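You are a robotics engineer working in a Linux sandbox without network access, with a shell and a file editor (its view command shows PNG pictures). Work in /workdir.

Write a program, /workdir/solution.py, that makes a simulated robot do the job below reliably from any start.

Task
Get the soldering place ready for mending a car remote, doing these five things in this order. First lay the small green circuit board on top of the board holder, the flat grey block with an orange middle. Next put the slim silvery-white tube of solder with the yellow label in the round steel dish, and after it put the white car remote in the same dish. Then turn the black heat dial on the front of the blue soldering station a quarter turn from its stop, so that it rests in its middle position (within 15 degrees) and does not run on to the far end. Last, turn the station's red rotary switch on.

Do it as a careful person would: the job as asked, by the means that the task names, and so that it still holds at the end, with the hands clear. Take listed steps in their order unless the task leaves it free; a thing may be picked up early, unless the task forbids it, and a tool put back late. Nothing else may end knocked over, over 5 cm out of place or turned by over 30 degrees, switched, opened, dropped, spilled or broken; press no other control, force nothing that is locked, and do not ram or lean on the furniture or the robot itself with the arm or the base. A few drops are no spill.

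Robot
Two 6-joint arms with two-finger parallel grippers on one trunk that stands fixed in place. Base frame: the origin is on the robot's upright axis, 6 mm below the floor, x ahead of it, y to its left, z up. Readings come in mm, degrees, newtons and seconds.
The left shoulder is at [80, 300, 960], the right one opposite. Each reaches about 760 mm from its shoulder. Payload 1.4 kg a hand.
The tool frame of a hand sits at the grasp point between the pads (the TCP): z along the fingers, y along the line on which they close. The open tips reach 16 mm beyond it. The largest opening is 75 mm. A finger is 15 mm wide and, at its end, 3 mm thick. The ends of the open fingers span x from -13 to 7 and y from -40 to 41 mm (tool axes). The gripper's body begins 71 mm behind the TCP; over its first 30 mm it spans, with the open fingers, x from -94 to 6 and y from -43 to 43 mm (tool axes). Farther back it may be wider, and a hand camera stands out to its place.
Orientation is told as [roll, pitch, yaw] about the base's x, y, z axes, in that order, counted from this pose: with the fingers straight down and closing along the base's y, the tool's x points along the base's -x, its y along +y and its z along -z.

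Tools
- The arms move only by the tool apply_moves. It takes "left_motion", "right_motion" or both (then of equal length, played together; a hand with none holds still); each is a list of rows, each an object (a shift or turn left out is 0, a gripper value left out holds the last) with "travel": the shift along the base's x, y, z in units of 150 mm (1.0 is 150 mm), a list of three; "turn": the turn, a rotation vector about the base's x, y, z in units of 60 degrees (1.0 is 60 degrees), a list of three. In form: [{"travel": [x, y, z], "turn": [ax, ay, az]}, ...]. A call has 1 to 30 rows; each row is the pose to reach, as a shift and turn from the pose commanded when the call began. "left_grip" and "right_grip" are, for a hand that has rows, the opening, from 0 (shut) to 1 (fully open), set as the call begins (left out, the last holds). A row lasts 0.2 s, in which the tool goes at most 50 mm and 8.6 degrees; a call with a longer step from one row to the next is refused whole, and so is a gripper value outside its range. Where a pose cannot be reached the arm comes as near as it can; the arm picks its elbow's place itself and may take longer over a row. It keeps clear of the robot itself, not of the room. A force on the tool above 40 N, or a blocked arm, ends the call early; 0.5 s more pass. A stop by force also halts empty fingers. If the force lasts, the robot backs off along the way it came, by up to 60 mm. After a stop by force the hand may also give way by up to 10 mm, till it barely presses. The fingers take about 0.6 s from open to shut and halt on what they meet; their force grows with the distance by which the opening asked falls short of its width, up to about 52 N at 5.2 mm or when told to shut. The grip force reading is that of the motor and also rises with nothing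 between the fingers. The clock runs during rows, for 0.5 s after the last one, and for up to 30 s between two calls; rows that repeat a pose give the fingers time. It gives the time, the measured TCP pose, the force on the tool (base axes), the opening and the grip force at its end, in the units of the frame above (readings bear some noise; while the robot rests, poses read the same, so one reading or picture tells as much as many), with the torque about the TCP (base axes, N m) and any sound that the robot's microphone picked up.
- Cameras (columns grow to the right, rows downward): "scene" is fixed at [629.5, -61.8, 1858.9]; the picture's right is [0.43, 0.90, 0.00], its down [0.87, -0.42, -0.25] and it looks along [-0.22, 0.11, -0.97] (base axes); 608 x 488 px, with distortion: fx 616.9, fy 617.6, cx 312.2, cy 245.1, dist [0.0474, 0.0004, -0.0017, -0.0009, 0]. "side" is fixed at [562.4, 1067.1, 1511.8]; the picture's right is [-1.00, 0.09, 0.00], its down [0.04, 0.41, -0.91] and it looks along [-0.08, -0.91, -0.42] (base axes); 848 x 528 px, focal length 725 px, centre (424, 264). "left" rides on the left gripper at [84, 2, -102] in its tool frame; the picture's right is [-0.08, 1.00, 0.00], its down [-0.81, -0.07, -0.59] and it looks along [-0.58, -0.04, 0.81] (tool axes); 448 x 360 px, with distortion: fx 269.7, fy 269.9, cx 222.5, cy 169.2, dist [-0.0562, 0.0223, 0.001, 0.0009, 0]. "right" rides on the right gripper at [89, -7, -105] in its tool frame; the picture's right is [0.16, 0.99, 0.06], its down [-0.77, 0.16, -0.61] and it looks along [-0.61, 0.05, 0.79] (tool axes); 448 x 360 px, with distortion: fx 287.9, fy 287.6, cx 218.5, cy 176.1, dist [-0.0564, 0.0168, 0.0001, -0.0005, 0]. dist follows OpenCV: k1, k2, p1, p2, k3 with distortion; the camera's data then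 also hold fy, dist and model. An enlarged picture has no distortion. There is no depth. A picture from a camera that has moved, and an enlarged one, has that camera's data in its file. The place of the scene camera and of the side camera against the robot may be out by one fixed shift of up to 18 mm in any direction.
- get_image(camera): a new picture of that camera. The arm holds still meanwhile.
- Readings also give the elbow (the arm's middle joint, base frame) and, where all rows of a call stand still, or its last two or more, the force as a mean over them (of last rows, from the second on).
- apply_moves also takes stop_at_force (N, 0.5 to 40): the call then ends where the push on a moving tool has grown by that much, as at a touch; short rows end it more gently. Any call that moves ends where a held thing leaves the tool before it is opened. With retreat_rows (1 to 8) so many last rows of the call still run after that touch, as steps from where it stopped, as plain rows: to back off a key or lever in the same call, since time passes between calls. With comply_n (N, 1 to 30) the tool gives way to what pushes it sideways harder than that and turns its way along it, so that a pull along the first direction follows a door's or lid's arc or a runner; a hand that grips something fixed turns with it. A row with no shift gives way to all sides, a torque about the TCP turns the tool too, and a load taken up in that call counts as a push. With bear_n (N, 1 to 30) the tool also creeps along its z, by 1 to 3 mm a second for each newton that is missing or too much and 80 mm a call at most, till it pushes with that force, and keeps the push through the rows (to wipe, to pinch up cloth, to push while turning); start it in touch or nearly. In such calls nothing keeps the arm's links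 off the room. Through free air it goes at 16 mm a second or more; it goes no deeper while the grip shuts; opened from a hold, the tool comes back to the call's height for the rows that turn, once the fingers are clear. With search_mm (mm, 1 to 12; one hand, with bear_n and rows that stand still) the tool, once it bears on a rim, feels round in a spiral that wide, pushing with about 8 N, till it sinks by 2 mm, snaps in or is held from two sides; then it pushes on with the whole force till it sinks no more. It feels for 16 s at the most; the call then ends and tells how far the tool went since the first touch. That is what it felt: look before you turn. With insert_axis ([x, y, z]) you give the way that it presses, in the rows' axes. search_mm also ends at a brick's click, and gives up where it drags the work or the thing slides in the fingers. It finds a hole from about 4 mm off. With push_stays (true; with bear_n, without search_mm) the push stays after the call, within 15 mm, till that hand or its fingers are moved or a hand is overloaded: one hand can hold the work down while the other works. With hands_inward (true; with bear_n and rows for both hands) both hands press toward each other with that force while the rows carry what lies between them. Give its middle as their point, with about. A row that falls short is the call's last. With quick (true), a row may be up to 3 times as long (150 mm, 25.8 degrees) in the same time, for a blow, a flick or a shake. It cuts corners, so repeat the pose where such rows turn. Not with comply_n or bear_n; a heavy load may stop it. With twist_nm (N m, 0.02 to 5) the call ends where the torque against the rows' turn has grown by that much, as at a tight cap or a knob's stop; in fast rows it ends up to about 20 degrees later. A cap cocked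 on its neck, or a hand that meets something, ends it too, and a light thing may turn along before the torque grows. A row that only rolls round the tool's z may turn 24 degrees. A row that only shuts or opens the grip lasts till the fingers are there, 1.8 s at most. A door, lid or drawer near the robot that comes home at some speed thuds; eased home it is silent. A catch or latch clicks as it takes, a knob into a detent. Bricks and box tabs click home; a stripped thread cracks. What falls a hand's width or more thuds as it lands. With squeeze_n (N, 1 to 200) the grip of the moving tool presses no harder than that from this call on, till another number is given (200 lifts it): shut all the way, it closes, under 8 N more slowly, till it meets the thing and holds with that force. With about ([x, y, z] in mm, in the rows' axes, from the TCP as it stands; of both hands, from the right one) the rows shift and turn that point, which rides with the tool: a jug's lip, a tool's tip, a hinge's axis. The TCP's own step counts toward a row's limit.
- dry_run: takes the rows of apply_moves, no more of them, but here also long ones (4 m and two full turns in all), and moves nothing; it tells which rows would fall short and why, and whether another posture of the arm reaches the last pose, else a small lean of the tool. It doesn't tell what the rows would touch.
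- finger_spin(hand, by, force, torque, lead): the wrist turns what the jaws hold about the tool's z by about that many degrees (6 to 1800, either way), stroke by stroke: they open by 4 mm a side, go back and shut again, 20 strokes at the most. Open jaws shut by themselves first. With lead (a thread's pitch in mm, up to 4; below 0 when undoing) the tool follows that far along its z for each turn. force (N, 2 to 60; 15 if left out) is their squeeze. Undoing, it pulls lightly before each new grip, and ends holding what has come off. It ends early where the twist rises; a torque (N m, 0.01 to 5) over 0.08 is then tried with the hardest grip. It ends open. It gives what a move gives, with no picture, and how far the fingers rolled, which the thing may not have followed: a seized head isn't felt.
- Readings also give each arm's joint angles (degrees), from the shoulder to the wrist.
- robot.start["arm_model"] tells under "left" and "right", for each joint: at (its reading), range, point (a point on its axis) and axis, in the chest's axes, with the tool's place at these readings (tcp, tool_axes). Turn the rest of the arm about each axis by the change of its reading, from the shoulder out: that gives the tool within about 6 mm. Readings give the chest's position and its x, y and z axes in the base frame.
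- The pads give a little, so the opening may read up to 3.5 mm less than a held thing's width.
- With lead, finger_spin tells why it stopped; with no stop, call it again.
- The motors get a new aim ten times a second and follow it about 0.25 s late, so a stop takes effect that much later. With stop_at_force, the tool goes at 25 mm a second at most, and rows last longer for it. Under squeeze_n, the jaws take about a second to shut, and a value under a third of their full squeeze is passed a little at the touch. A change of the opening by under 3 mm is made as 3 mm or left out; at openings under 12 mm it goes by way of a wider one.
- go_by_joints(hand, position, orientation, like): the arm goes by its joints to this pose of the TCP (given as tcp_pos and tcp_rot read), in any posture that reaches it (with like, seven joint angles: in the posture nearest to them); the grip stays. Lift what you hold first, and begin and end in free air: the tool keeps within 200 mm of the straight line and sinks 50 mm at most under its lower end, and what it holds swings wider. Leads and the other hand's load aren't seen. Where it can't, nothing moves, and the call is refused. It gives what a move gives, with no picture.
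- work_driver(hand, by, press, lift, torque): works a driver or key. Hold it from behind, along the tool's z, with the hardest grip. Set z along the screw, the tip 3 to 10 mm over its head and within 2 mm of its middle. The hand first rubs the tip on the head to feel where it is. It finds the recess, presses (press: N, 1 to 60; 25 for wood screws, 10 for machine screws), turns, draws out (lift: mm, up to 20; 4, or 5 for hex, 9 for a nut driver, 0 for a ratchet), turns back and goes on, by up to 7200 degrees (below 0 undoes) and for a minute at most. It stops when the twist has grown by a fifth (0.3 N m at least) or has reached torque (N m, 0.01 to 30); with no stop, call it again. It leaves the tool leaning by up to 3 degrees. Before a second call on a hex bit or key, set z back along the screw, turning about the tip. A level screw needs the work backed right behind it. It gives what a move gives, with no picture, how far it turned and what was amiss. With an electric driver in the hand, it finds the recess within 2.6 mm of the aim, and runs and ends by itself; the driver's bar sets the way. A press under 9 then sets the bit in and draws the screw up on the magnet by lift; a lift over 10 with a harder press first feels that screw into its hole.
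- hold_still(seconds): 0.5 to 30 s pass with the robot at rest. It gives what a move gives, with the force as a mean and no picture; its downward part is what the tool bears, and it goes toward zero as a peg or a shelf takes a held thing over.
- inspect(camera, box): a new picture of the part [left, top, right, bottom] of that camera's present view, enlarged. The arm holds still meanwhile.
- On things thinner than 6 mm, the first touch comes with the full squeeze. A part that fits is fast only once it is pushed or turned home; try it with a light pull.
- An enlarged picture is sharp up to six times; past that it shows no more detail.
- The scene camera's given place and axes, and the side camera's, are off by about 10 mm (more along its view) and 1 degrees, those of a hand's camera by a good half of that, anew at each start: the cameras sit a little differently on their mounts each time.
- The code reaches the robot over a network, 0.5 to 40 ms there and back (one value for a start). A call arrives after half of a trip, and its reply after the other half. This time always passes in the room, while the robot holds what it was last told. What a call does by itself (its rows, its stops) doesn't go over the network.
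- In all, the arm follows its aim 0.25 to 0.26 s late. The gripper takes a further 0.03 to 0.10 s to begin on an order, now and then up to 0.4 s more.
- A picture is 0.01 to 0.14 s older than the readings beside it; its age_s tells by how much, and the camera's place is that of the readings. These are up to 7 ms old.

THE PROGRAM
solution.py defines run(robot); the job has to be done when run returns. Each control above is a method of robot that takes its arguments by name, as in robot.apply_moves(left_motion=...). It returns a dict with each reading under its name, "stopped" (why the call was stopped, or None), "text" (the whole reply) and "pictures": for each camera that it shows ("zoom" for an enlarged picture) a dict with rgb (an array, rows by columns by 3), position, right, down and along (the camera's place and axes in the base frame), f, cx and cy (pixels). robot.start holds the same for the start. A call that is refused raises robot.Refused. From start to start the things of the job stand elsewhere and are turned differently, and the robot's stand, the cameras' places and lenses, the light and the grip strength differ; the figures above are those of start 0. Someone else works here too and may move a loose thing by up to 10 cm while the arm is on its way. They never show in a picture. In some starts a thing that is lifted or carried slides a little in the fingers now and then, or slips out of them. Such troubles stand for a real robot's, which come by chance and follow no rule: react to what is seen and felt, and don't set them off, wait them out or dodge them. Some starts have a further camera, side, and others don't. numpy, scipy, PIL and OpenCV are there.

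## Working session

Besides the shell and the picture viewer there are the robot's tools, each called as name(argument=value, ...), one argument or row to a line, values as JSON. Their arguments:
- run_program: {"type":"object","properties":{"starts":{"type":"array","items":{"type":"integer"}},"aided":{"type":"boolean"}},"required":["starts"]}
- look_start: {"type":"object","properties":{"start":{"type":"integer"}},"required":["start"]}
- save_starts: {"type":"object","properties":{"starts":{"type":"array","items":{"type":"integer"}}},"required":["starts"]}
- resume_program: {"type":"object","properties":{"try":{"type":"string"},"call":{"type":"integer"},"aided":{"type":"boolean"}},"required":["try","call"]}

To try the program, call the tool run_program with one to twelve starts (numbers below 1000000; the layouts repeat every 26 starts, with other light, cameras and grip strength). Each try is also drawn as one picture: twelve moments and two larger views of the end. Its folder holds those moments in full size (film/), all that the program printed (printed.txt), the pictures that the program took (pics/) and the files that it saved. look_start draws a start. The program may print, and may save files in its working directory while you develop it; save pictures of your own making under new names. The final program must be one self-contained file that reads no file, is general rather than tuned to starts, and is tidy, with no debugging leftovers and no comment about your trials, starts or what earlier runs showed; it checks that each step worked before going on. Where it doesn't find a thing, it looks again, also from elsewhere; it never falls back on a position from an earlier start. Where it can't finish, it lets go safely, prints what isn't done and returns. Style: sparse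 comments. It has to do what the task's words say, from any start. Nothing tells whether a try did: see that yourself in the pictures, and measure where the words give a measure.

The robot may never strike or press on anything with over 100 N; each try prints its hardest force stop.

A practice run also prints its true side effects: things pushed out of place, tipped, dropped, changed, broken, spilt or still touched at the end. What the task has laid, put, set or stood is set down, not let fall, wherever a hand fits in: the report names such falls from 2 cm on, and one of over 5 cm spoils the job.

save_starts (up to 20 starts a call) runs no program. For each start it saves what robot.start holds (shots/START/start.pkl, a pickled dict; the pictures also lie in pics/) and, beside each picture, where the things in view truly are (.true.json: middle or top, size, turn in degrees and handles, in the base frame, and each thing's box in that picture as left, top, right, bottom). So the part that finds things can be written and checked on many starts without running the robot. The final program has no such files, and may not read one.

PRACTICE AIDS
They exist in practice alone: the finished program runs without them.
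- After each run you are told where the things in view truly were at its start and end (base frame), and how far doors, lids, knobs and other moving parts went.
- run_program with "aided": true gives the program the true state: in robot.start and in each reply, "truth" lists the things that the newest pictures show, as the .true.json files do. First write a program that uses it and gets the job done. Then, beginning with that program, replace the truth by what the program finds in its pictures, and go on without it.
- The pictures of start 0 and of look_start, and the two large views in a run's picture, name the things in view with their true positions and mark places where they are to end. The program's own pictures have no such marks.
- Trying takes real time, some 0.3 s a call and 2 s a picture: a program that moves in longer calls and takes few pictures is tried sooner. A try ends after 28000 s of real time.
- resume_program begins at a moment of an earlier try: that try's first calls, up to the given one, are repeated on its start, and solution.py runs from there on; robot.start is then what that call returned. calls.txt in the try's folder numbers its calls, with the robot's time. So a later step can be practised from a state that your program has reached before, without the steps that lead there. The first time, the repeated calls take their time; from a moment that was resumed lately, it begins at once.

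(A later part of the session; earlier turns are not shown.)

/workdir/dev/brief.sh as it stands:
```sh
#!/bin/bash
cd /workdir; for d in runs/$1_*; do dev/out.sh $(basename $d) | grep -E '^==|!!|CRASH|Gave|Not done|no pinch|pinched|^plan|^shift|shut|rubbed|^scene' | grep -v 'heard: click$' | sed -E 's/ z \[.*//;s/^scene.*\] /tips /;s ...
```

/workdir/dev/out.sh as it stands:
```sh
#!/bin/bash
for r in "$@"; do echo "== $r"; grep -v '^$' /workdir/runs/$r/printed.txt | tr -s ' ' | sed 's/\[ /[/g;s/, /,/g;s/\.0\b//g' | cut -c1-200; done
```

run_program(
  starts=[200,206,208,209,210,211,212,213,214,215,216,217],
)

```text
start 200: the program ran to its end; ended at 416 s after 250 calls; force stops 0; side effects: none; picture: runs/036_start200/film.png
truly, at the start (base frame, mm): remote circuit board middle [479.0, 9.0, 902.0], turned -17.0 degrees; board holder middle [582.0, -256.0, 912.0], turned 55.0 degrees; solder dispenser middle [580.0, -2.0, 909.0], turned -23.0 degrees; steel parts dish middle [621.0, 259.0, 925.0], turned 129.0 degrees; car remote middle [480.0, 103.0, 908.0], turned 115.0 degrees; soldering heat dial middle [768.0, 220.0, 931.0], turned to 0.0 degrees (shut 0.0, open 180.0); soldering station switch middle [773.0, 163.0, 931.0], turned to 0.0 degrees (shut 0.0, open 90.0); service bench pliers drawer middle [631.0, -214.0, 790.0], slid to 0.0 (shut 0.0, open 320.0); grimy lock cylinder middle [606.0, 440.0, 917.0], turned -10.0 degrees; service bench drivers drawer middle [564.0, 528.0, 790.0], slid to 0.0 (shut 0.0, open 320.0); soldering iron lead middle [652.0, 187.0, 908.0]; iron rest middle [742.0, -51.0, 930.0], turned -85.0 degrees; soldering iron middle [743.0, -66.0, 950.0], turned -85.0 degrees
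truly, at the end (base frame, mm): remote circuit board middle [582.0, -256.0, 922.0], turned 56.0 degrees; board holder middle [582.0, -256.0, 912.0], turned 55.0 degrees; solder dispenser middle [631.0, 260.0, 923.0], turned 28.0 degrees; steel parts dish middle [620.0, 271.0, 922.0], turned 126.0 degrees; car remote middle [617.0, 296.0, 922.0], turned -154.0 degrees; soldering heat dial middle [768.0, 220.0, 931.0], turned to 88.8 degrees (shut 0.0, open 180.0); soldering station switch middle [773.0, 162.0, 931.0], turned to 90.0 degrees (shut 0.0, open 90.0); grimy lock cylinder middle [606.0, 440.0, 917.0], turned -10.0 degrees
truly, parts that move: soldering heat dial turns from 0 (shut) to 180 (open) degrees: 0 at the start, 0 to 88.8 on the way, 88.8 at the end; soldering station switch turns from 0 (shut) to 90 (open) degrees: 0 at the start, 0 to 90 on the way, 90 at the end; service bench pliers drawer slides from 0 (shut) to 320 (open) mm: 0 at the start, 0 to 0 on the way, 0 at the end; service bench drivers drawer slides from 0 (shut) to 320 (open) mm: 0 at the start, 0 to 0 on the way, 0 at the end; drill press guard turns from 0 (shut) to 110 (open) degrees: 0 at the start, 0 to 0 on the way, 0 at the end; drill press chuck turns from 0 (shut) to 360 (open) degrees: 0 at the start, 0 to 0 on the way, 0 at the end; ultrasonic start key slides from 0 (shut) to 3 (open) mm: -0 at the start, -0 to -0 on the way, -0 at the end; ultrasonic cleaner lid turns from 0 (shut) to 95 (open) degrees: -0 at the start, -0 to -0 on the way, -0 at the end

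start 206: the program ran to its end; ended at 337 s after 210 calls; force stops 0; side effects: none; picture: runs/036_start206/film.png
truly, at the start (base frame, mm): remote circuit board middle [404.0, -110.0, 909.0], turned 48.0 degrees; board holder middle [537.0, -296.0, 919.0], turned 13.0 degrees; solder dispenser middle [547.0, -88.0, 915.0], turned 171.0 degrees; steel parts dish middle [492.0, 124.0, 928.0], turned 8.0 degrees; car remote middle [433.0, 0.0, 914.0], turned 26.0 degrees; soldering heat dial middle [708.0, 32.0, 937.0], turned to 0.0 degrees (shut 0.0, open 180.0); soldering station switch middle [711.0, -26.0, 937.0], turned to 0.0 degrees (shut 0.0, open 90.0); ultrasonic start key middle [489.0, 462.0, 977.0], slid to -0.0 (shut 0.0, open 3.0); service bench pliers drawer middle [557.0, -398.0, 797.0], slid to 0.0 (shut 0.0, open 320.0); sponge middle [409.0, 708.0, 924.0]; grimy lock cylinder middle [466.0, 258.0, 923.0], turned -12.0 degrees; ultrasonic cleaner lid middle [603.0, 529.0, 1062.0], turned to -0.0 degrees (shut 0.0, open 95.0); iron rest middle [673.0, -238.0, 936.0], turned -87.0 degrees; service bench drivers drawer middle [514.0, 346.0, 797.0], slid to 0.0 (shut 0.0, open 320.0); soldering iron middle [674.0, -253.0, 956.0], turned -87.0 degrees; grimy lock cylinder middle [557.0, 260.0, 923.0], turned 3.0 degrees
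truly, at the end (base frame, mm): remote circuit board middle [537.0, -297.0, 929.0], turned 13.0 degrees; board holder middle [537.0, -296.0, 919.0], turned 13.0 degrees; solder dispenser middle [502.0, 112.0, 929.0], turned -137.0 degrees; steel parts dish middle [492.0, 124.0, 928.0], turned 8.0 degrees; car remote middle [477.0, 145.0, 928.0], turned 44.0 degrees; soldering heat dial middle [708.0, 32.0, 937.0], turned to 90.0 degrees (shut 0.0, open 180.0); soldering station switch middle [711.0, -26.0, 937.0], turned to 90.0 degrees (shut 0.0, open 90.0); ultrasonic start key middle [489.0, 462.0, 977.0], slid to -0.0 (shut 0.0, open 3.0); sponge middle [409.0, 708.0, 924.0]; grimy lock cylinder middle [466.0, 258.0, 923.0], turned -12.0 degrees; ultrasonic cleaner lid middle [603.0, 529.0, 1062.0], turned to -0.0 degrees (shut 0.0, open 95.0); grimy lock cylinder middle [557.0, 260.0, 923.0], turned 3.0 degrees; service bench pliers drawer middle [557.0, -398.0, 797.0], slid to 0.0 (shut 0.0, open 320.0)
truly, parts that move: soldering heat dial turns from 0 (shut) to 180 (open) degrees: 0 at the start, 0 to 90 on the way, 90 at the end; soldering station switch turns from 0 (shut) to 90 (open) degrees: 0 at the start, 0 to 90 on the way, 90 at the end; ultrasonic start key slides from 0 (shut) to 3 (open) mm: -0 at the start, -0 to -0 on the way, -0 at the end; service bench pliers drawer slides from 0 (shut) to 320 (open) mm: 0 at the start, 0 to 0 on the way, 0 at the end; ultrasonic cleaner lid turns from 0 (shut) to 95 (open) degrees: -0 at the start, -0 to -0 on the way, -0 at the end; service bench drivers drawer slides from 0 (shut) to 320 (open) mm: 0 at the start, 0 to 0 on the way, 0 at the end; shell one drawer slides from 0 (shut) to 110 (open) mm: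 0 at the start, 0 to 0 on the way, 0 at the end

start 208: the program ran to its end; ended at 299 s after 185 calls; force stops 0; side effects: none; picture: runs/036_start208/film.png
truly, at the start (base frame, mm): remote circuit board middle [496.0, -139.0, 907.0], turned 94.0 degrees; board holder middle [462.0, -231.0, 917.0], turned -39.0 degrees; solder dispenser middle [492.0, -69.0, 914.0], turned -175.0 degrees; steel parts dish middle [526.0, 208.0, 927.0], turned -172.0 degrees; car remote middle [455.0, 69.0, 913.0], turned 43.0 degrees; soldering heat dial middle [741.0, 95.0, 936.0], turned to 0.0 degrees (shut 0.0, open 180.0); soldering station switch middle [741.0, 37.0, 936.0], turned to 0.0 degrees (shut 0.0, open 90.0); service bench pliers drawer middle [564.0, -325.0, 795.0], slid to 0.0 (shut 0.0, open 320.0); service bench drivers drawer middle [567.0, 420.0, 795.0], slid to 0.0 (shut 0.0, open 320.0); grimy lock cylinder middle [603.0, 353.0, 922.0], turned 16.0 degrees; soldering iron lead middle [629.0, 85.0, 913.0]; iron rest middle [690.0, -173.0, 935.0], turned -90.0 degrees; soldering iron middle [690.0, -188.0, 955.0], turned -90.0 degrees
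truly, at the end (base frame, mm): remote circuit board middle [460.0, -231.0, 927.0], turned -39.0 degrees; board holder middle [462.0, -231.0, 917.0], turned -39.0 degrees; solder dispenser middle [529.0, 218.0, 928.0], turned 150.0 degrees; steel parts dish middle [526.0, 208.0, 927.0], turned -172.0 degrees; car remote middle [511.0, 180.0, 927.0], turned -12.0 degrees; soldering heat dial middle [741.0, 95.0, 936.0], turned to 90.1 degrees (shut 0.0, open 180.0); soldering station switch middle [741.0, 37.0, 936.0], turned to 90.0 degrees (shut 0.0, open 90.0); drill press guard middle [592.0, -738.0, 1011.0], turned to 0.0 degrees (shut 0.0, open 110.0); grimy lock cylinder middle [603.0, 353.0, 922.0], turned 16.0 degrees
truly, parts that move: soldering heat dial turns from 0 (shut) to 180 (open) degrees: 0 at the start, 0 to 101 on the way, 90.1 at the end; soldering station switch turns from 0 (shut) to 90 (open) degrees: 0 at the start, 0 to 90 on the way, 90 at the end; service bench pliers drawer slides from 0 (shut) to 320 (open) mm: 0 at the start, 0 to 0 on the way, 0 at the end; service bench drivers drawer slides from 0 (shut) to 320 (open) mm: 0 at the start, 0 to 0 on the way, 0 at the end; drill press guard turns from 0 (shut) to 110 (open) degrees: 0 at the start, 0 to 0 on the way, 0 at the end; ultrasonic cleaner lid turns from 0 (shut) to 95 (open) degrees: -0 at the start, -0 to -0 on the way, -0 at the end; ultrasonic start key slides from 0 (shut) to 3 (open) mm: -0 at the start, -0 to -0 on the way, -0 at the end; shell one drawer slides from 0 (shut) to 110 (open) mm: 0 at the start, 0 to 0 on the way, 0 at the end

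start 209: the program ran to its end; ended at 330 s after 200 calls; force stops 0; side effects: none; picture: runs/036_start209/film.png
truly, at the start (base frame, mm): remote circuit board middle [413.0, -120.0, 895.0], turned -157.0 degrees; board holder middle [438.0, -243.0, 905.0], turned 87.0 degrees; solder dispenser middle [582.0, -24.0, 902.0], turned 29.0 degrees; steel parts dish middle [543.0, 255.0, 918.0], turned 39.0 degrees; car remote middle [388.0, 201.0, 900.0], turned 55.0 degrees; soldering heat dial middle [700.0, 175.0, 924.0], turned to 0.0 degrees (shut 0.0, open 180.0); soldering station switch middle [704.0, 117.0, 924.0], turned to 0.0 degrees (shut 0.0, open 90.0); grimy lock cylinder middle [440.0, 414.0, 910.0], turned 85.0 degrees; service bench pliers drawer middle [554.0, -257.0, 783.0], slid to 0.0 (shut 0.0, open 320.0); grimy lock cylinder middle [427.0, 491.0, 910.0], turned -14.0 degrees; soldering iron lead middle [587.0, 151.0, 901.0]; service bench drivers drawer middle [502.0, 487.0, 783.0], slid to 0.0 (shut 0.0, open 320.0); ultrasonic start key middle [475.0, 602.0, 964.0], slid to -0.0 (shut 0.0, open 3.0); iron rest middle [668.0, -96.0, 923.0], turned -86.0 degrees; soldering iron middle [669.0, -111.0, 943.0], turned -86.0 degrees
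truly, at the end (base frame, mm): remote circuit board middle [437.0, -242.0, 916.0], turned -93.0 degrees; board holder middle [438.0, -243.0, 905.0], turned 87.0 degrees; solder dispenser middle [556.0, 292.0, 919.0], turned 74.0 degrees; steel parts dish middle [544.0, 290.0, 917.0], turned 37.0 degrees; car remote middle [515.0, 299.0, 916.0], turned 77.0 degrees; soldering heat dial middle [700.0, 175.0, 924.0], turned to 89.3 degrees (shut 0.0, open 180.0); soldering station switch middle [704.0, 117.0, 924.0], turned to 88.4 degrees (shut 0.0, open 90.0); grimy lock cylinder middle [427.0, 491.0, 910.0], turned -14.0 degrees; grimy lock cylinder middle [440.0, 414.0, 910.0], turned 85.0 degrees; ultrasonic start key middle [475.0, 602.0, 964.0], slid to -0.0 (shut 0.0, open 3.0); service bench drivers drawer middle [502.0, 487.0, 783.0], slid to 0.0 (shut 0.0, open 320.0); ultrasonic cleaner lid middle [588.0, 670.0, 1048.0], turned to -0.0 degrees (shut 0.0, open 95.0); sponge middle [392.0, 847.0, 910.0]; drill press guard middle [612.0, -667.0, 999.0], turned to 0.0 degrees (shut 0.0, open 110.0)
truly, parts that move: soldering heat dial turns from 0 (shut) to 180 (open) degrees: 0 at the start, 0 to 89.3 on the way, 89.3 at the end; soldering station switch turns from 0 (shut) to 90 (open) degrees: 0 at the start, 0 to 88.4 on the way, 88.4 at the end; service bench pliers drawer slides from 0 (shut) to 320 (open) mm: 0 at the start, 0 to 0 on the way, 0 at the end; service bench drivers drawer slides from 0 (shut) to 320 (open) mm: 0 at the start, 0 to 0 on the way, 0 at the end; ultrasonic start key slides from 0 (shut) to 3 (open) mm: -0 at the start, -0 to -0 on the way, -0 at the end; ultrasonic cleaner lid turns from 0 (shut) to 95 (open) degrees: -0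 at the start, -0 to -0 on the way, -0 at the end; drill press guard turns from 0 (shut) to 110 (open) degrees: 0 at the start, 0 to 0 on the way, 0 at the end; shell two drawer slides from 0 (shut) to 110 (open) mm: 0 at the start, 0 to 0 on the way, 0 at the end

start 210: the program ran to its end; ended at 505 s after 295 calls; force stops 0; side effects: none; picture: runs/036_start210/film.png
truly, at the start (base frame, mm): remote circuit board middle [427.0, -205.0, 899.0], turned -112.0 degrees; board holder middle [445.0, -346.0, 908.0], turned -65.0 degrees; solder dispenser middle [519.0, -90.0, 905.0], turned -75.0 degrees; steel parts dish middle [504.0, 131.0, 918.0], turned 159.0 degrees; car remote middle [434.0, -42.0, 904.0], turned 73.0 degrees; soldering heat dial middle [754.0, 11.0, 927.0], turned to 0.0 degrees (shut 0.0, open 180.0); soldering station switch middle [748.0, -47.0, 927.0], turned to 0.0 degrees (shut 0.0, open 90.0); grimy lock cylinder middle [478.0, 328.0, 913.0], turned -61.0 degrees; service bench pliers drawer middle [538.0, -390.0, 786.0], slid to 0.0 (shut 0.0, open 320.0); grimy lock cylinder middle [617.0, 320.0, 913.0], turned 18.0 degrees; service bench drivers drawer middle [611.0, 351.0, 786.0], slid to 0.0 (shut 0.0, open 320.0); ultrasonic start key middle [604.0, 470.0, 967.0], slid to -0.0 (shut 0.0, open 3.0); iron rest middle [677.0, -251.0, 926.0], turned -96.0 degrees; soldering iron middle [676.0, -266.0, 946.0], turned -96.0 degrees; soldering iron lead middle [638.0, 7.0, 904.0]
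truly, at the end (base frame, mm): remote circuit board middle [444.0, -346.0, 917.0], turned 115.0 degrees; board holder middle [445.0, -346.0, 908.0], turned -65.0 degrees; solder dispenser middle [492.0, 148.0, 919.0], turned -124.0 degrees; steel parts dish middle [482.0, 158.0, 918.0], turned 159.0 degrees; car remote middle [460.0, 176.0, 918.0], turned -120.0 degrees; soldering heat dial middle [748.0, 16.0, 927.0], turned to 90.0 degrees (shut 0.0, open 180.0); soldering station switch middle [747.0, -42.0, 927.0], turned to 90.0 degrees (shut 0.0, open 90.0); grimy lock cylinder middle [478.0, 328.0, 913.0], turned -61.0 degrees; ultrasonic start key middle [604.0, 470.0, 967.0], slid to -0.0 (shut 0.0, open 3.0); drill press guard middle [527.0, -804.0, 1002.0], turned to 0.0 degrees (shut 0.0, open 110.0); sponge middle [563.0, 725.0, 914.0]; service bench pliers drawer middle [538.0, -390.0, 786.0], slid to 0.0 (shut 0.0, open 320.0)
truly, parts that move: soldering heat dial turns from 0 (shut) to 180 (open) degrees: 0 at the start, 0 to 90 on the way, 90 at the end; soldering station switch turns from 0 (shut) to 90 (open) degrees: 0 at the start, 0 to 90 on the way, 90 at the end; service bench pliers drawer slides from 0 (shut) to 320 (open) mm: 0 at the start, 0 to 0 on the way, 0 at the end; service bench drivers drawer slides from 0 (shut) to 320 (open) mm: 0 at the start, 0 to 0 on the way, 0 at the end; ultrasonic start key slides from 0 (shut) to 3 (open) mm: -0 at the start, -0 to -0 on the way, -0 at the end; drill press guard turns from 0 (shut) to 110 (open) degrees: 0 at the start, 0 to 0 on the way, 0 at the end; ultrasonic cleaner lid turns from 0 (shut) to 95 (open) degrees: -0 at the start, -0 to -0 on the way, -0 at the end; shell one drawer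 slides from 0 (shut) to 110 (open) mm: 0 at the start, 0 to 0 on the way, 0 at the end

start 211: the program ran to its end; ended at 321 s after 195 calls; force stops 0; side effects: none; picture: runs/036_start211/film.png
truly, at the start (base frame, mm): remote circuit board middle [409.0, 50.0, 901.0], turned 109.0 degrees; board holder middle [578.0, -173.0, 910.0], turned -78.0 degrees; solder dispenser middle [542.0, -26.0, 907.0], turned 96.0 degrees; steel parts dish middle [588.0, 249.0, 924.0], turned 79.0 degrees; car remote middle [424.0, 116.0, 906.0], turned 102.0 degrees; soldering heat dial middle [708.0, 169.0, 929.0], turned to 0.0 degrees (shut 0.0, open 180.0); soldering station switch middle [713.0, 111.0, 929.0], turned to 0.0 degrees (shut 0.0, open 90.0); grimy lock cylinder middle [440.0, 391.0, 915.0], turned 49.0 degrees; grimy lock cylinder middle [467.0, 464.0, 915.0], turned 35.0 degrees; service bench pliers drawer middle [565.0, -264.0, 788.0], slid to 0.0 (shut 0.0, open 320.0); service bench drivers drawer middle [509.0, 479.0, 788.0], slid to 0.0 (shut 0.0, open 320.0); soldering iron lead middle [600.0, 146.0, 906.0]; ultrasonic start key middle [480.0, 595.0, 969.0], slid to -0.0 (shut 0.0, open 3.0); iron rest middle [678.0, -102.0, 928.0], turned -86.0 degrees; soldering iron middle [680.0, -117.0, 948.0], turned -86.0 degrees
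truly, at the end (base frame, mm): remote circuit board middle [576.0, -175.0, 920.0], turned 102.0 degrees; board holder middle [578.0, -173.0, 910.0], turned -78.0 degrees; solder dispenser middle [603.0, 288.0, 923.0], turned 144.0 degrees; steel parts dish middle [599.0, 276.0, 923.0], turned 74.0 degrees; car remote middle [585.0, 257.0, 924.0], turned 148.0 degrees; soldering heat dial middle [708.0, 170.0, 929.0], turned to 89.3 degrees (shut 0.0, open 180.0); soldering station switch middle [712.0, 112.0, 929.0], turned to 88.1 degrees (shut 0.0, open 90.0); grimy lock cylinder middle [440.0, 391.0, 915.0], turned 49.0 degrees; grimy lock cylinder middle [467.0, 464.0, 915.0], turned 35.0 degrees; ultrasonic start key middle [480.0, 595.0, 969.0], slid to -0.0 (shut 0.0, open 3.0); drill press guard middle [626.0, -673.0, 1004.0], turned to 0.0 degrees (shut 0.0, open 110.0)
truly, parts that move: soldering heat dial turns from 0 (shut) to 180 (open) degrees: 0 at the start, 0 to 89.3 on the way, 89.3 at the end; soldering station switch turns from 0 (shut) to 90 (open) degrees: 0 at the start, 0 to 88.1 on the way, 88.1 at the end; service bench pliers drawer slides from 0 (shut) to 320 (open) mm: 0 at the start, 0 to 0 on the way, 0 at the end; service bench drivers drawer slides from 0 (shut) to 320 (open) mm: 0 at the start, 0 to 0 on the way, 0 at the end; ultrasonic start key slides from 0 (shut) to 3 (open) mm: -0 at the start, -0 to -0 on the way, -0 at the end; drill press guard turns from 0 (shut) to 110 (open) degrees: 0 at the start, 0 to 0 on the way, 0 at the end; drill press chuck turns from 0 (shut) to 360 (open) degrees: 0 at the start, 0 to 0 on the way, 0 at the end; ultrasonic cleaner lid turns from 0 (shut) to 95 (open) degrees: -0 at the start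, -0 to -0 on the way, -0 at the end

start 212: the program ran to its end; ended at 524 s after 307 calls; force stops 0; side effects: none; picture: runs/036_start212/film.png
truly, at the start (base frame, mm): remote circuit board middle [424.0, -105.0, 906.0], turned 81.0 degrees; board holder middle [492.0, -327.0, 915.0], turned 89.0 degrees; solder dispenser middle [527.0, -136.0, 912.0], turned 2.0 degrees; steel parts dish middle [603.0, 69.0, 927.0], turned -51.0 degrees; car remote middle [415.0, 33.0, 911.0], turned 146.0 degrees; soldering heat dial middle [730.0, 25.0, 934.0], turned to 0.0 degrees (shut 0.0, open 180.0); soldering station switch middle [729.0, -33.0, 934.0], turned to 0.0 degrees (shut 0.0, open 90.0); grimy lock cylinder middle [500.0, 254.0, 920.0], turned -55.0 degrees; grimy lock cylinder middle [556.0, 219.0, 920.0], turned 22.0 degrees; service bench drivers drawer middle [561.0, 353.0, 794.0], slid to 0.0 (shut 0.0, open 320.0); service bench pliers drawer middle [548.0, -392.0, 794.0], slid to 0.0 (shut 0.0, open 320.0); iron rest middle [675.0, -242.0, 933.0], turned -91.0 degrees; soldering iron middle [675.0, -257.0, 953.0], turned -91.0 degrees; soldering iron lead middle [619.0, 15.0, 911.0]
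truly, at the end (base frame, mm): remote circuit board middle [492.0, -327.0, 924.0], turned 89.0 degrees; board holder middle [492.0, -327.0, 915.0], turned 89.0 degrees; solder dispenser middle [606.0, 59.0, 929.0], turned 16.0 degrees; steel parts dish middle [598.0, 73.0, 929.0], turned -49.0 degrees; car remote middle [595.0, 98.0, 930.0], turned -162.0 degrees; soldering heat dial middle [731.0, 25.0, 934.0], turned to 90.0 degrees (shut 0.0, open 180.0); soldering station switch middle [730.0, -33.0, 934.0], turned to 90.0 degrees (shut 0.0, open 90.0); grimy lock cylinder middle [500.0, 254.0, 920.0], turned -55.0 degrees; service bench pliers drawer middle [548.0, -392.0, 794.0], slid to 0.0 (shut 0.0, open 320.0); ultrasonic cleaner lid middle [663.0, 528.0, 1059.0], turned to -0.0 degrees (shut 0.0, open 95.0); grimy lock cylinder middle [556.0, 219.0, 920.0], turned 22.0 degrees
truly, parts that move: soldering heat dial turns from 0 (shut) to 180 (open) degrees: 0 at the start, 0 to 90 on the way, 90 at the end; soldering station switch turns from 0 (shut) to 90 (open) degrees: 0 at the start, 0 to 90 on the way, 90 at the end; service bench drivers drawer slides from 0 (shut) to 320 (open) mm: 0 at the start, 0 to 0 on the way, 0 at the end; service bench pliers drawer slides from 0 (shut) to 320 (open) mm: 0 at the start, 0 to 0 on the way, 0 at the end; ultrasonic cleaner lid turns from 0 (shut) to 95 (open) degrees: -0 at the start, -0 to -0 on the way, -0 at the end; ultrasonic start key slides from 0 (shut) to 3 (open) mm: -0 at the start, -0 to -0 on the way, -0 at the end; shell one drawer slides from 0 (shut) to 110 (open) mm: 0 at the start, 0 to 0 on the way, 0 at the end; shell two drawer slides from 0 (shut) to 110 (open) mm: 0 at the start,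 0 to 0 on the way, 0 at the end

start 213: the program ran to its end; ended at 286 s after 171 calls; force stops 0; side effects: none; picture: runs/036_start213/film.png
truly, at the start (base frame, mm): remote circuit board middle [379.0, -99.0, 894.0], turned 35.0 degrees; board holder middle [439.0, -383.0, 903.0], turned 47.0 degrees; solder dispenser middle [482.0, -127.0, 900.0], turned -18.0 degrees; steel parts dish middle [424.0, 161.0, 913.0], turned 86.0 degrees; car remote middle [401.0, 28.0, 899.0], turned 64.0 degrees; soldering heat dial middle [697.0, 49.0, 922.0], turned to 0.0 degrees (shut 0.0, open 180.0); soldering station switch middle [691.0, -9.0, 922.0], turned to 0.0 degrees (shut 0.0, open 90.0); grimy lock cylinder middle [479.0, 336.0, 908.0], turned 25.0 degrees; grimy lock cylinder middle [567.0, 323.0, 908.0], turned -13.0 degrees; service bench drivers drawer middle [554.0, 389.0, 782.0], slid to 0.0 (shut 0.0, open 320.0); service bench pliers drawer middle [481.0, -352.0, 782.0], slid to 0.0 (shut 0.0, open 320.0); drill press guard middle [469.0, -766.0, 997.0], turned to 0.0 degrees (shut 0.0, open 110.0); soldering iron lead middle [583.0, 52.0, 899.0]; drill press chuck middle [525.0, -766.0, 1115.0], turned to 0.0 degrees (shut 0.0, open 360.0); ultrasonic cleaner lid middle [670.0, 556.0, 1047.0], turned to -0.0 degrees (shut 0.0, open 95.0)
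truly, at the end (base frame, mm): remote circuit board middle [438.0, -383.0, 912.0], turned 47.0 degrees; board holder middle [439.0, -383.0, 903.0], turned 47.0 degrees; solder dispenser middle [435.0, 154.0, 914.0], turned 60.0 degrees; steel parts dish middle [424.0, 161.0, 913.0], turned 86.0 degrees; car remote middle [400.0, 179.0, 913.0], turned -117.0 degrees; soldering heat dial middle [697.0, 49.0, 922.0], turned to 89.2 degrees (shut 0.0, open 180.0); soldering station switch middle [691.0, -8.0, 922.0], turned to 88.4 degrees (shut 0.0, open 90.0); drill press guard middle [469.0, -766.0, 997.0], turned to 0.0 degrees (shut 0.0, open 110.0); service bench pliers drawer middle [481.0, -352.0, 782.0], slid to 0.0 (shut 0.0, open 320.0); drill press chuck middle [525.0, -766.0, 1115.0], turned to 0.0 degrees (shut 0.0, open 360.0)
truly, parts that move: soldering heat dial turns from 0 (shut) to 180 (open) degrees: 0 at the start, 0 to 89.2 on the way, 89.2 at the end; soldering station switch turns from 0 (shut) to 90 (open) degrees: 0 at the start, 0 to 88.4 on the way, 88.4 at the end; service bench drivers drawer slides from 0 (shut) to 320 (open) mm: 0 at the start, 0 to 0 on the way, 0 at the end; service bench pliers drawer slides from 0 (shut) to 320 (open) mm: 0 at the start, 0 to 0 on the way, 0 at the end; drill press guard turns from 0 (shut) to 110 (open) degrees: 0 at the start, 0 to 0 on the way, 0 at the end; drill press chuck turns from 0 (shut) to 360 (open) degrees: 0 at the start, 0 to 0 on the way, 0 at the end; ultrasonic cleaner lid turns from 0 (shut) to 95 (open) degrees: -0 at the start, -0 to -0 on the way, -0 at the end; ultrasonic start key slides from 0 (shut) to 3 (open) mm: -0 at the start, -0 to -0 on the way, -0 at the end

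start 214: the program ran to its end; ended at 399 s after 242 calls; force stops 0; side effects: none; picture: runs/036_start214/film.png
truly, at the start (base frame, mm): remote circuit board middle [513.0, -200.0, 894.0], turned -52.0 degrees; board holder middle [462.0, -349.0, 904.0], turned -133.0 degrees; solder dispenser middle [539.0, -101.0, 901.0], turned -1.0 degrees; steel parts dish middle [452.0, 51.0, 915.0], turned 153.0 degrees; car remote middle [412.0, -116.0, 899.0], turned 29.0 degrees; soldering heat dial middle [724.0, 19.0, 923.0], turned to 0.0 degrees (shut 0.0, open 180.0); soldering station switch middle [721.0, -39.0, 923.0], turned to 0.0 degrees (shut 0.0, open 90.0); grimy lock cylinder middle [528.0, 342.0, 909.0], turned 17.0 degrees; grimy lock cylinder middle [560.0, 233.0, 909.0], turned 83.0 degrees; service bench pliers drawer middle [526.0, -391.0, 782.0], slid to 0.0 (shut 0.0, open 320.0); service bench drivers drawer middle [567.0, 353.0, 782.0], slid to 0.0 (shut 0.0, open 320.0); iron rest middle [660.0, -246.0, 922.0], turned -93.0 degrees; soldering iron middle [659.0, -261.0, 942.0], turned -93.0 degrees; soldering iron lead middle [606.0, 8.0, 900.0]
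truly, at the end (base frame, mm): remote circuit board middle [464.0, -348.0, 915.0], turned 47.0 degrees; board holder middle [465.0, -346.0, 904.0], turned -133.0 degrees; solder dispenser middle [454.0, 41.0, 916.0], turned 13.0 degrees; steel parts dish middle [452.0, 51.0, 915.0], turned 153.0 degrees; car remote middle [446.0, 79.0, 914.0], turned 15.0 degrees; soldering heat dial middle [724.0, 13.0, 923.0], turned to 90.3 degrees (shut 0.0, open 180.0); soldering station switch middle [724.0, -45.0, 923.0], turned to 90.0 degrees (shut 0.0, open 90.0); grimy lock cylinder middle [528.0, 342.0, 909.0], turned 17.0 degrees; service bench pliers drawer middle [526.0, -391.0, 782.0], slid to 0.0 (shut 0.0, open 320.0); drill press guard middle [533.0, -805.0, 998.0], turned to 0.0 degrees (shut 0.0, open 110.0); grimy lock cylinder middle [560.0, 233.0, 909.0], turned 83.0 degrees
truly, parts that move: soldering heat dial turns from 0 (shut) to 180 (open) degrees: 0 at the start, 0 to 90.3 on the way, 90.3 at the end; soldering station switch turns from 0 (shut) to 90 (open) degrees: 0 at the start, 0 to 90 on the way, 90 at the end; service bench pliers drawer slides from 0 (shut) to 320 (open) mm: 0 at the start, 0 to 0 on the way, 0 at the end; service bench drivers drawer slides from 0 (shut) to 320 (open) mm: 0 at the start, 0 to 0 on the way, 0 at the end; drill press guard turns from 0 (shut) to 110 (open) degrees: 0 at the start, 0 to 0 on the way, 0 at the end; ultrasonic cleaner lid turns from 0 (shut) to 95 (open) degrees: -0 at the start, -0 to -0 on the way, -0 at the end; ultrasonic start key slides from 0 (shut) to 3 (open) mm: -0 at the start, -0 to -0 on the way, -0 at the end; strike five drawer slides from 0 (shut) to 110 (open) mm: 0 at the start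, 0 to 0 on the way, 0 at the end

start 215: the program ran to its end; ended at 395 s after 224 calls; force stops 1, the hardest at 40 N; side effects: none; picture: runs/036_start215/film.png
truly, at the start (base frame, mm): remote circuit board middle [460.0, -250.0, 896.0], turned 179.0 degrees; board holder middle [572.0, -344.0, 905.0], turned -27.0 degrees; solder dispenser middle [554.0, -142.0, 903.0], turned -101.0 degrees; steel parts dish middle [577.0, 147.0, 918.0], turned -126.0 degrees; car remote middle [477.0, -11.0, 901.0], turned 111.0 degrees; soldering heat dial middle [797.0, 44.0, 925.0], turned to 0.0 degrees (shut 0.0, open 180.0); soldering station switch middle [792.0, -14.0, 925.0], turned to 0.0 degrees (shut 0.0, open 90.0); grimy lock cylinder middle [567.0, 330.0, 911.0], turned 6.0 degrees; grimy lock cylinder middle [621.0, 263.0, 911.0], turned 71.0 degrees; service bench drivers drawer middle [655.0, 384.0, 784.0], slid to 0.0 (shut 0.0, open 320.0); service bench pliers drawer middle [581.0, -358.0, 784.0], slid to 0.0 (shut 0.0, open 320.0); soldering iron lead middle [682.0, 39.0, 902.0]; iron rest middle [721.0, -218.0, 924.0], turned -96.0 degrees; soldering iron middle [719.0, -233.0, 944.0], turned -96.0 degrees
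truly, at the end (base frame, mm): remote circuit board middle [570.0, -346.0, 915.0], turned 153.0 degrees; board holder middle [572.0, -344.0, 905.0], turned -27.0 degrees; solder dispenser middle [578.0, 173.0, 917.0], turned 169.0 degrees; steel parts dish middle [577.0, 154.0, 916.0], turned -117.0 degrees; car remote middle [587.0, 139.0, 915.0], turned 174.0 degrees; soldering heat dial middle [816.0, 43.0, 925.0], turned to 1.5 degrees (shut 0.0, open 180.0); soldering station switch middle [807.0, -15.0, 925.0], turned to 0.0 degrees (shut 0.0, open 90.0); grimy lock cylinder middle [567.0, 330.0, 911.0], turned 6.0 degrees
truly, parts that move: soldering heat dial turns from 0 (shut) to 180 (open) degrees: 0 at the start, 0 to 1.5 on the way, 1.5 at the end; soldering station switch turns from 0 (shut) to 90 (open) degrees: 0 at the start, 0 to 0 on the way, 0 at the end; service bench drivers drawer slides from 0 (shut) to 320 (open) mm: 0 at the start, 0 to 0 on the way, 0 at the end; service bench pliers drawer slides from 0 (shut) to 320 (open) mm: 0 at the start, 0 to 0 on the way, 0 at the end; drill press guard turns from 0 (shut) to 110 (open) degrees: 0 at the start, 0 to 0 on the way, 0 at the end; ultrasonic cleaner lid turns from 0 (shut) to 95 (open) degrees: -0 at the start, -0 to -0 on the way, -0 at the end; ultrasonic start key slides from 0 (shut) to 3 (open) mm: -0 at the start, -0 to -0 on the way, -0 at the end; drill press chuck turns from 0 (shut) to 360 (open) degrees: 0 at the start, 0 to 0 on the way, 0 at the end

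start 216: the program ran to its end; ended at 358 s after 221 calls; force stops 0; side effects: none; picture: runs/036_start216/film.png
truly, at the start (base frame, mm): remote circuit board middle [395.0, -152.0, 902.0], turned 59.0 degrees; board holder middle [430.0, -260.0, 912.0], turned 162.0 degrees; solder dispenser middle [433.0, -30.0, 909.0], turned -25.0 degrees; steel parts dish middle [540.0, 185.0, 923.0], turned -81.0 degrees; car remote middle [439.0, 53.0, 908.0], turned -104.0 degrees; soldering heat dial middle [732.0, 65.0, 931.0], turned to 0.0 degrees (shut 0.0, open 180.0); soldering station switch middle [728.0, 7.0, 931.0], turned to 0.0 degrees (shut 0.0, open 90.0); grimy lock cylinder middle [485.0, 411.0, 917.0], turned 52.0 degrees; service bench pliers drawer middle [524.0, -340.0, 790.0], slid to 0.0 (shut 0.0, open 320.0); grimy lock cylinder middle [608.0, 346.0, 917.0], turned 47.0 degrees; service bench drivers drawer middle [583.0, 403.0, 790.0], slid to 0.0 (shut 0.0, open 320.0); iron rest middle [661.0, -198.0, 930.0], turned -94.0 degrees; soldering iron middle [660.0, -213.0, 950.0], turned -95.0 degrees; soldering iron lead middle [629.0, 59.0, 908.0]
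truly, at the end (base frame, mm): remote circuit board middle [430.0, -260.0, 921.0], turned -18.0 degrees; board holder middle [430.0, -260.0, 912.0], turned 162.0 degrees; solder dispenser middle [540.0, 198.0, 923.0], turned 1.0 degrees; steel parts dish middle [540.0, 184.0, 922.0], turned -81.0 degrees; car remote middle [541.0, 158.0, 923.0], turned 2.0 degrees; soldering heat dial middle [732.0, 64.0, 931.0], turned to 90.3 degrees (shut 0.0, open 180.0); soldering station switch middle [728.0, 7.0, 931.0], turned to 90.0 degrees (shut 0.0, open 90.0); grimy lock cylinder middle [485.0, 411.0, 917.0], turned 52.0 degrees; drill press guard middle [521.0, -754.0, 1006.0], turned to 0.0 degrees (shut 0.0, open 110.0); service bench pliers drawer middle [524.0, -340.0, 790.0], slid to 0.0 (shut 0.0, open 320.0); grimy lock cylinder middle [608.0, 346.0, 917.0], turned 47.0 degrees; drill press chuck middle [577.0, -753.0, 1123.0], turned to 0.0 degrees (shut 0.0, open 360.0)
truly, parts that move: soldering heat dial turns from 0 (shut) to 180 (open) degrees: 0 at the start, 0 to 90.4 on the way, 90.3 at the end; soldering station switch turns from 0 (shut) to 90 (open) degrees: 0 at the start, 0 to 90 on the way, 90 at the end; service bench pliers drawer slides from 0 (shut) to 320 (open) mm: 0 at the start, 0 to 0 on the way, 0 at the end; service bench drivers drawer slides from 0 (shut) to 320 (open) mm: 0 at the start, 0 to 0 on the way, 0 at the end; drill press guard turns from 0 (shut) to 110 (open) degrees: 0 at the start, 0 to 0 on the way, 0 at the end; drill press chuck turns from 0 (shut) to 360 (open) degrees: 0 at the start, 0 to 0 on the way, 0 at the end; ultrasonic cleaner lid turns from 0 (shut) to 95 (open) degrees: -0 at the start, -0 to -0 on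 the way, -0 at the end; ultrasonic start key slides from 0 (shut) to 3 (open) mm: -0 at the start, -0 to -0 on the way, -0 at the end

start 217: the program ran to its end; ended at 589 s after 346 calls; force stops 0; side effects: none; picture: runs/036_start217/film.png
truly, at the start (base frame, mm): remote circuit board middle [451.0, -165.0, 893.0], turned 91.0 degrees; board holder middle [575.0, -315.0, 903.0], turned 161.0 degrees; solder dispenser middle [577.0, -129.0, 899.0], turned -69.0 degrees; steel parts dish middle [642.0, 84.0, 916.0], turned -12.0 degrees; car remote middle [448.0, -23.0, 898.0], turned 81.0 degrees; soldering heat dial middle [781.0, 29.0, 921.0], turned to 0.0 degrees (shut 0.0, open 180.0); soldering station switch middle [779.0, -29.0, 921.0], turned to 0.0 degrees (shut 0.0, open 90.0); grimy lock cylinder middle [513.0, 358.0, 907.0], turned 3.0 degrees; grimy lock cylinder middle [566.0, 294.0, 907.0], turned -20.0 degrees; service bench drivers drawer middle [617.0, 359.0, 781.0], slid to 0.0 (shut 0.0, open 320.0); ultrasonic start key middle [602.0, 477.0, 961.0], slid to -0.0 (shut 0.0, open 3.0); service bench pliers drawer middle [592.0, -386.0, 781.0], slid to 0.0 (shut 0.0, open 320.0); soldering iron lead middle [657.0, 8.0, 898.0]; iron rest middle [722.0, -238.0, 920.0], turned -92.0 degrees; soldering iron middle [722.0, -253.0, 940.0], turned -92.0 degrees
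truly, at the end (base frame, mm): remote circuit board middle [573.0, -316.0, 913.0], turned -18.0 degrees; board holder middle [575.0, -315.0, 903.0], turned 161.0 degrees; solder dispenser middle [658.0, 68.0, 927.0], turned -68.0 degrees; steel parts dish middle [639.0, 84.0, 916.0], turned -17.0 degrees; car remote middle [623.0, 57.0, 913.0], turned 130.0 degrees; soldering heat dial middle [762.0, 48.0, 921.0], turned to 88.4 degrees (shut 0.0, open 180.0); soldering station switch middle [755.0, -10.0, 921.0], turned to 90.0 degrees (shut 0.0, open 90.0); grimy lock cylinder middle [513.0, 358.0, 907.0], turned 3.0 degrees; grimy lock cylinder middle [566.0, 294.0, 907.0], turned -20.0 degrees
truly, parts that move: soldering heat dial turns from 0 (shut) to 180 (open) degrees: 0 at the start, 0 to 103.9 on the way, 88.4 at the end; soldering station switch turns from 0 (shut) to 90 (open) degrees: 0 at the start, 0 to 90 on the way, 90 at the end; service bench drivers drawer slides from 0 (shut) to 320 (open) mm: 0 at the start, 0 to 0 on the way, 0 at the end; ultrasonic start key slides from 0 (shut) to 3 (open) mm: -0 at the start, -0 to -0 on the way, -0 at the end; service bench pliers drawer slides from 0 (shut) to 320 (open) mm: 0 at the start, 0 to 0 on the way, 0 at the end; ultrasonic cleaner lid turns from 0 (shut) to 95 (open) degrees: -0 at the start, -0 to -0 on the way, -0 at the end; strike five drawer slides from 0 (shut) to 110 (open) mm: 0 at the start, 0 to 0 on the way, 0 at the end; shell one drawer slides from 0 (shut) to 110 (open) mm: 0 at the start, 0 to 0 on the way, 0 at the end
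```

```bash
cd /workdir && sed -i 's/|rubbed|/|seat |/' dev/brief.sh && dev/brief.sh 036
```

```text
== 036_start200;tips 2;board right 10; shut 24.9;tube left 9; shut 15.3;remote left 15; shut 31.6;sh [50 87 0] 11; shut 4.6; pinched 6.8; pinched 0; pinched 35.1;sh [-43 -77 0] 0; shut 2.7;
== 036_start206;tips 2;board right 6; shut 25.1;tube right 26; shut 15.2;remote left 6; shut 31.9; !! 115 stopped in row 4 (left hand): the held thing left the tool; th;remote left 4; shut 31.5; pinched 28.1; pinched 35.3;
== 036_start208;tips 2;board right 11; shut 24.9;tube left 21; shut 15.3;remote left 12; shut 31.2; pinched 27.9; pinched 36;
== 036_start209;tips 2;board right 0; shut 25;tube left 56; shut 15.1;remote left 21; shut 32.2;sh [0 38 0] 0; shut 5; pinched 7.7; pinched 9.4;
== 036_start210;tips 2;board right 2; shut 25;tube left 37; shut 14.8;remote left 15; shut 31.6;sh [-19 33 0] 0; shut 2.7; pinched 25.4; !! 169 stopped in row 3 (left hand): the held thing left the tool; th; pinched 26.5; pinched 27.3; pinched 9.4; pinched 10.9;
== 036_start211;tips 2;board right 37; shut 43;tube left 23; shut 15.5;remote left 14; shut 31.5;sh [19 33 0] 0; shut 2.5; pinched 8.2; pinched 9.5;
== 036_start212;tips 2;board right 23; shut 42.9;tube left 41; shut 15.1;remote left 24; shut 31.3;sh [-100 0 0] 0; shut 4.6; pinched 27.8; !! 191 stopped in row 3 (left hand): the held thing left the tool; th; pinched 0; pinched 35.5; pinched 35.2; pinched 36.1;sh [88 -3 0] 12; shut 2.5;
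== 036_start213;tips 2;board right 0; shut 24.8;tube right 9; shut 15.3;remote left 8; shut 31.3; pinched 7.1; pinched 9.9;
== 036_start214;tips 2;board right 6; shut 24.8; seat [-1 -0 0] [-2.4 0.3 0 ] [52.7 39.5] width 44 37.4 -0.31; seat [-1 0 0] [-2.6 0.2 0 ] [52.7 39.5] width 44 37.4 -0.31; seat [-1 0 0] [-1.9 -0 0 ] [52.7 39.5] width 44 36.4 -0.31;tube right 6; shut 15.4;remote right 19; shut 32.2; pinched 7.3; !! 175 stopped in row 5 (left hand): the held thing left the tool; th; pinched 28; pinched 35;
== 036_start215;tips 2;board right 8; shut 24.9;tube right 29; shut 15.4;tube left 10; shut 15.4;remote left 11; shut 31.7;sh [-113 65 0] 0; shut 3.3; !! 187 stopped in row 1 (left hand): the force on the tool passed its; pinched 0;Gave up: no hand can get at the station's knobs;Not done: the heat dial in its middle position,the red switch on,leavi;sh [111 -68 0] 0; shut 4;
== 036_start216;tips 2;board right 0; shut 24.8; seat [-1 0 0] [-1.3 0.1 0 ] [54 36.5] width 44 37.1 0.21; seat [-1 -0 0] [-1 0.1 0 ] [53.9 36.4] width 44 37.3 0.21; seat [-1 -0 0] [-0.9 0.1 0 ] [53.9 36.5] width 44 37.3 0.21;tube left 4; shut 15.3;remote left 8; shut 31.5; pinched 27.4; pinched 34.9;
== 036_start217;tips 2;board right 6;board right 6; shut 24.8;tube left 62; shut 15.5;remote left 43;remote left 43; shut 31.3;sh [65 113 0] 22; shut 2.5; pinched 25.6; !! 192 stopped in row 5 (left hand): the held thing left the tool; th; pinched 25.2; !! 221 stopped in row 5 (right hand): the held thing left the tool; t; pinched 28.1; pinched 35.3; pinched 9;sh [-59 -112 0] 21; shut 2.5;
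```

```bash
cd /workdir; dev/out.sh 036_start215 | sed -n '/checkpoint 3/,$p' | grep -v haul | head -30; cat dev/calls.py; cd dev; python3 calls.py 036_start215 176 196
```

```text
checkpoint 3 148
 displaced [-0. 0.] [-0. -1.] [813. 39. 926.] -6 []
room 663 [-113. 65. 0.] [-98. -17. -0.]
shift steel dish [-113. 65. 0.] cost 0
 confirm steel dish 0.84 [1. 1.1 0. ] 0
 shut 3.3 [1.8 -1.9 4.7]
 displaced [-111. 68.] [-0. -1.] [813. 39. 926.] -6 []
room 480 [0. 0. 0.] [-98. -17. -0.]
 stroke left heat dial ends 291 [(-20,12),(-20,12),(-20,12),(-20,12)]
 sight heat dial [0.5 0.6 1.3] -5 [0.84 0.73]
 sight heat dial [-1.7 -3.8 -0.4] -4 [0.87 0.75]
 settle [-0.6 -4.6 -0.6]
 sight heat dial [2. 2. 7.9] -5 [0.7 0.67]
 settle [5.9 1.6 -1.1]
 at [-4. 14.1 -4.7] j3 21.9
 !! 187 stopped in row 1 (left hand): the force on the tool passed its limit at 40 N (the readings
 pinched 0 [-2.1 18.5 -5.3]
 sight heat dial [7.7 16.2 9.6] 0 [0.48 0.69]
 displaced [-111. 68.] [16. -6.] [832. 38. 926.] -10 []
room 2000 False False
Gave up: no hand can get at the station's knobs
Not done: the heat dial in its middle position,the red switch on,leaving all in its place
shift steel dish [111. -68. 0.] cost 0
 confirm steel dish 0.91 [2.7 0.8 0. ] 0
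 shut 4 [4.1 -1.3 0.3]
 fit steel dish 0.96 [581.7 151.65 896.07] 0 [150. 150.] [-1.1 6. 0. ]
 displaced [-1. 6.] [16. -6.] [832. 38. 926.] -10 []
cpu 69
import pickle,sys,numpy as np
log=pickle.load(open(f'/workdir/runs/{sys.argv[1]}/log.pkl','rb'))
for k in range(int(sys.argv[2]),int(sys.argv[3])+1):
    n,kw,o=log[k]
    s='left' if 'left_motion' in kw or kw.get('hand')=='left' else 'right'
    if n in('inspect','get_image'): print(k,n,kw['camera']);continue
    m=kw.get(s+'_motion')
    print(k,n[:5],s[0],m and len(m),m and (150*np.array(m[-1]['travel'])).round(1),o[s+'_tcp_pos'],o[s+'_wrist_force'],np.delete(o[s+'_joint angles'],2).tolist(),o[s+'_finger_gap'])
176 apply l 11 [  80.4 -293.8   -6.9] [294.2, 208.4, 1046.1] [-0.4, 0.9, 0.2] [21.2, -7.2, 95.5, 76.3, 89.5, -0.8] 13.6
177 apply l 24 [ 468.4 -138.6  -82.3] [762.2, 68.9, 965.1] [-7.4, 3.5, 0.1] [20.2, 63.3, 52.5, -11.9, 84.0, -86.5] 38.7
178 get_image left
179 inspect left
180 apply l 5 [  8.6  -9.3 -27.7] [772.7, 61.6, 941.5] [-8.1, 2.9, 0.6] [20.6, 69.7, 45.2, -11.0, 84.3, -86.6] 38.7
181 apply l 5 [ -1.    0.4 -23.6] [772.6, 61.3, 921.9] [-0.1, 0.1, 2.0] [20.6, 71.5, 46.4, -14.1, 84.3, -86.5] 38.7
182 inspect left
183 apply l 2 [-0.8 -5.8  1. ] [771.7, 56.6, 919.2] [2.2, -1.1, 1.2] [20.7, 71.8, 46.2, -14.3, 83.2, -86.5] 38.7
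184 apply l 2 [ 1.7  0.7 21. ] [772.3, 56.6, 921.9] [4.8, -0.9, -1.6] [20.7, 71.8, 46.4, -14.9, 83.2, -86.5] 38.7
185 apply l 8 [ 14.7  -7.  -22.5] [785.9, 46.4, 932.6] [-4.8, 0.2, 4.6] [21.9, 82.2, 21.9, 0.2, 87.3, -86.7] 38.7
186 inspect left
187 apply l 7 [ 0. -0.  0.] [787.3, 48.1, 936.9] [0.0, 0.1, 0.2] [22.0, 83.2, 19.6, 0.6, 88.3, -86.7] 0.0
188 apply l 1 [ 0. -0.  0.] [786.9, 48.4, 929.1] [3.5, -0.7, -0.4] [22.0, 83.2, 21.0, -0.4, 88.2, -86.7] 0.0
189 apply l 3 [ 0. -0. -0.] [785.9, 49.4, 927.1] [-3.0, 1.2, 0.0] [22.0, 84.1, 18.4, 2.8, 88.5, -86.7] 43.3
190 apply l 9 [-29.7  12.   30.3] [759.7, 61.7, 956.2] [7.1, -2.1, -1.7] [21.8, 64.8, 49.8, -8.5, 88.0, -86.8] 43.3
191 apply l 3 [ 0. -0.  0.] [759.3, 60.7, 956.3] [5.9, -3.0, -0.8] [21.9, 64.8, 49.8, -8.6, 88.2, -86.8] 75.0
192 inspect left
193 apply l 4 [ 1.1 -0.5 29.2] [759.6, 60.6, 979.7] [-2.4, 0.5, -2.5] [21.9, 63.7, 45.9, -2.9, 88.2, -86.8] 75.0
194 apply l 5 [ 1.  -0.4 16.4] [758.9, 60.8, 1002.6] [-2.6, 0.6, -1.1] [21.9, 63.7, 39.5, 5.0, 88.2, -86.8] 75.0
195 go_by l None None [758.8, 61.0, 1001.9] [-1.2, 0.4, 0.0] [21.9, 63.7, 39.5, 5.0, 88.2, -86.8] 75.0
196 apply l 23 [-472.8  148.    42.9] [291.7, 207.5, 1045.9] [2.9, -0.3, 1.6] [20.9, -6.2, 94.5, 77.8, 89.4, 2.4] 75.0
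```

```bash
cd /workdir/dev && cat pics.py | head -20; python3 pics.py 2 560 036_start215:179,182,186,192; ls ../runs/036_start215/pics | tail -22 | tr '\n' ' '
```

```text
from replay import *
import sys
ims=[]
for a in sys.argv[3:]:
    run,ids=a.split(':');log=Replay(run).log
    if '-' in ids: lo,hi=map(int,ids.split('-'));ids=[i for i in range(lo,min(hi+1,len(log))) if log[i][0] in('inspect','get_image')]
    else: ids=map(int,ids.split(','))
    for i in ids:
        im=list(log[i][2]['pictures'].values())[0]['rgb'];w=int(sys.argv[2]);im=cv2.resize(np.array(im,np.uint8),(w,w*im.shape[0]//im.shape[1]),interpolation=cv2.INTER_AREA)
        cv2.putText(im,f'{run[-4:]}:{i}',(2,12),0,.45,(0,255,255));ims.append(im)
save(ims,'/tmp/a.png',int(sys.argv[1]))
212_zoom.json 212_zoom.png 215_zoom.json 215_zoom.png 219_zoom.json 219_zoom.png 226_zoom.json 226_zoom.png 233_zoom.json 233_zoom.png 234_zoom.json 234_zoom.png 235_zoom.json 235_zoom.png 239_left.json 239_left.png 259_zoom.json 259_zoom.png 260_zoom.json 260_zoom.png 261_zoom.json 261_zoom.png 
```

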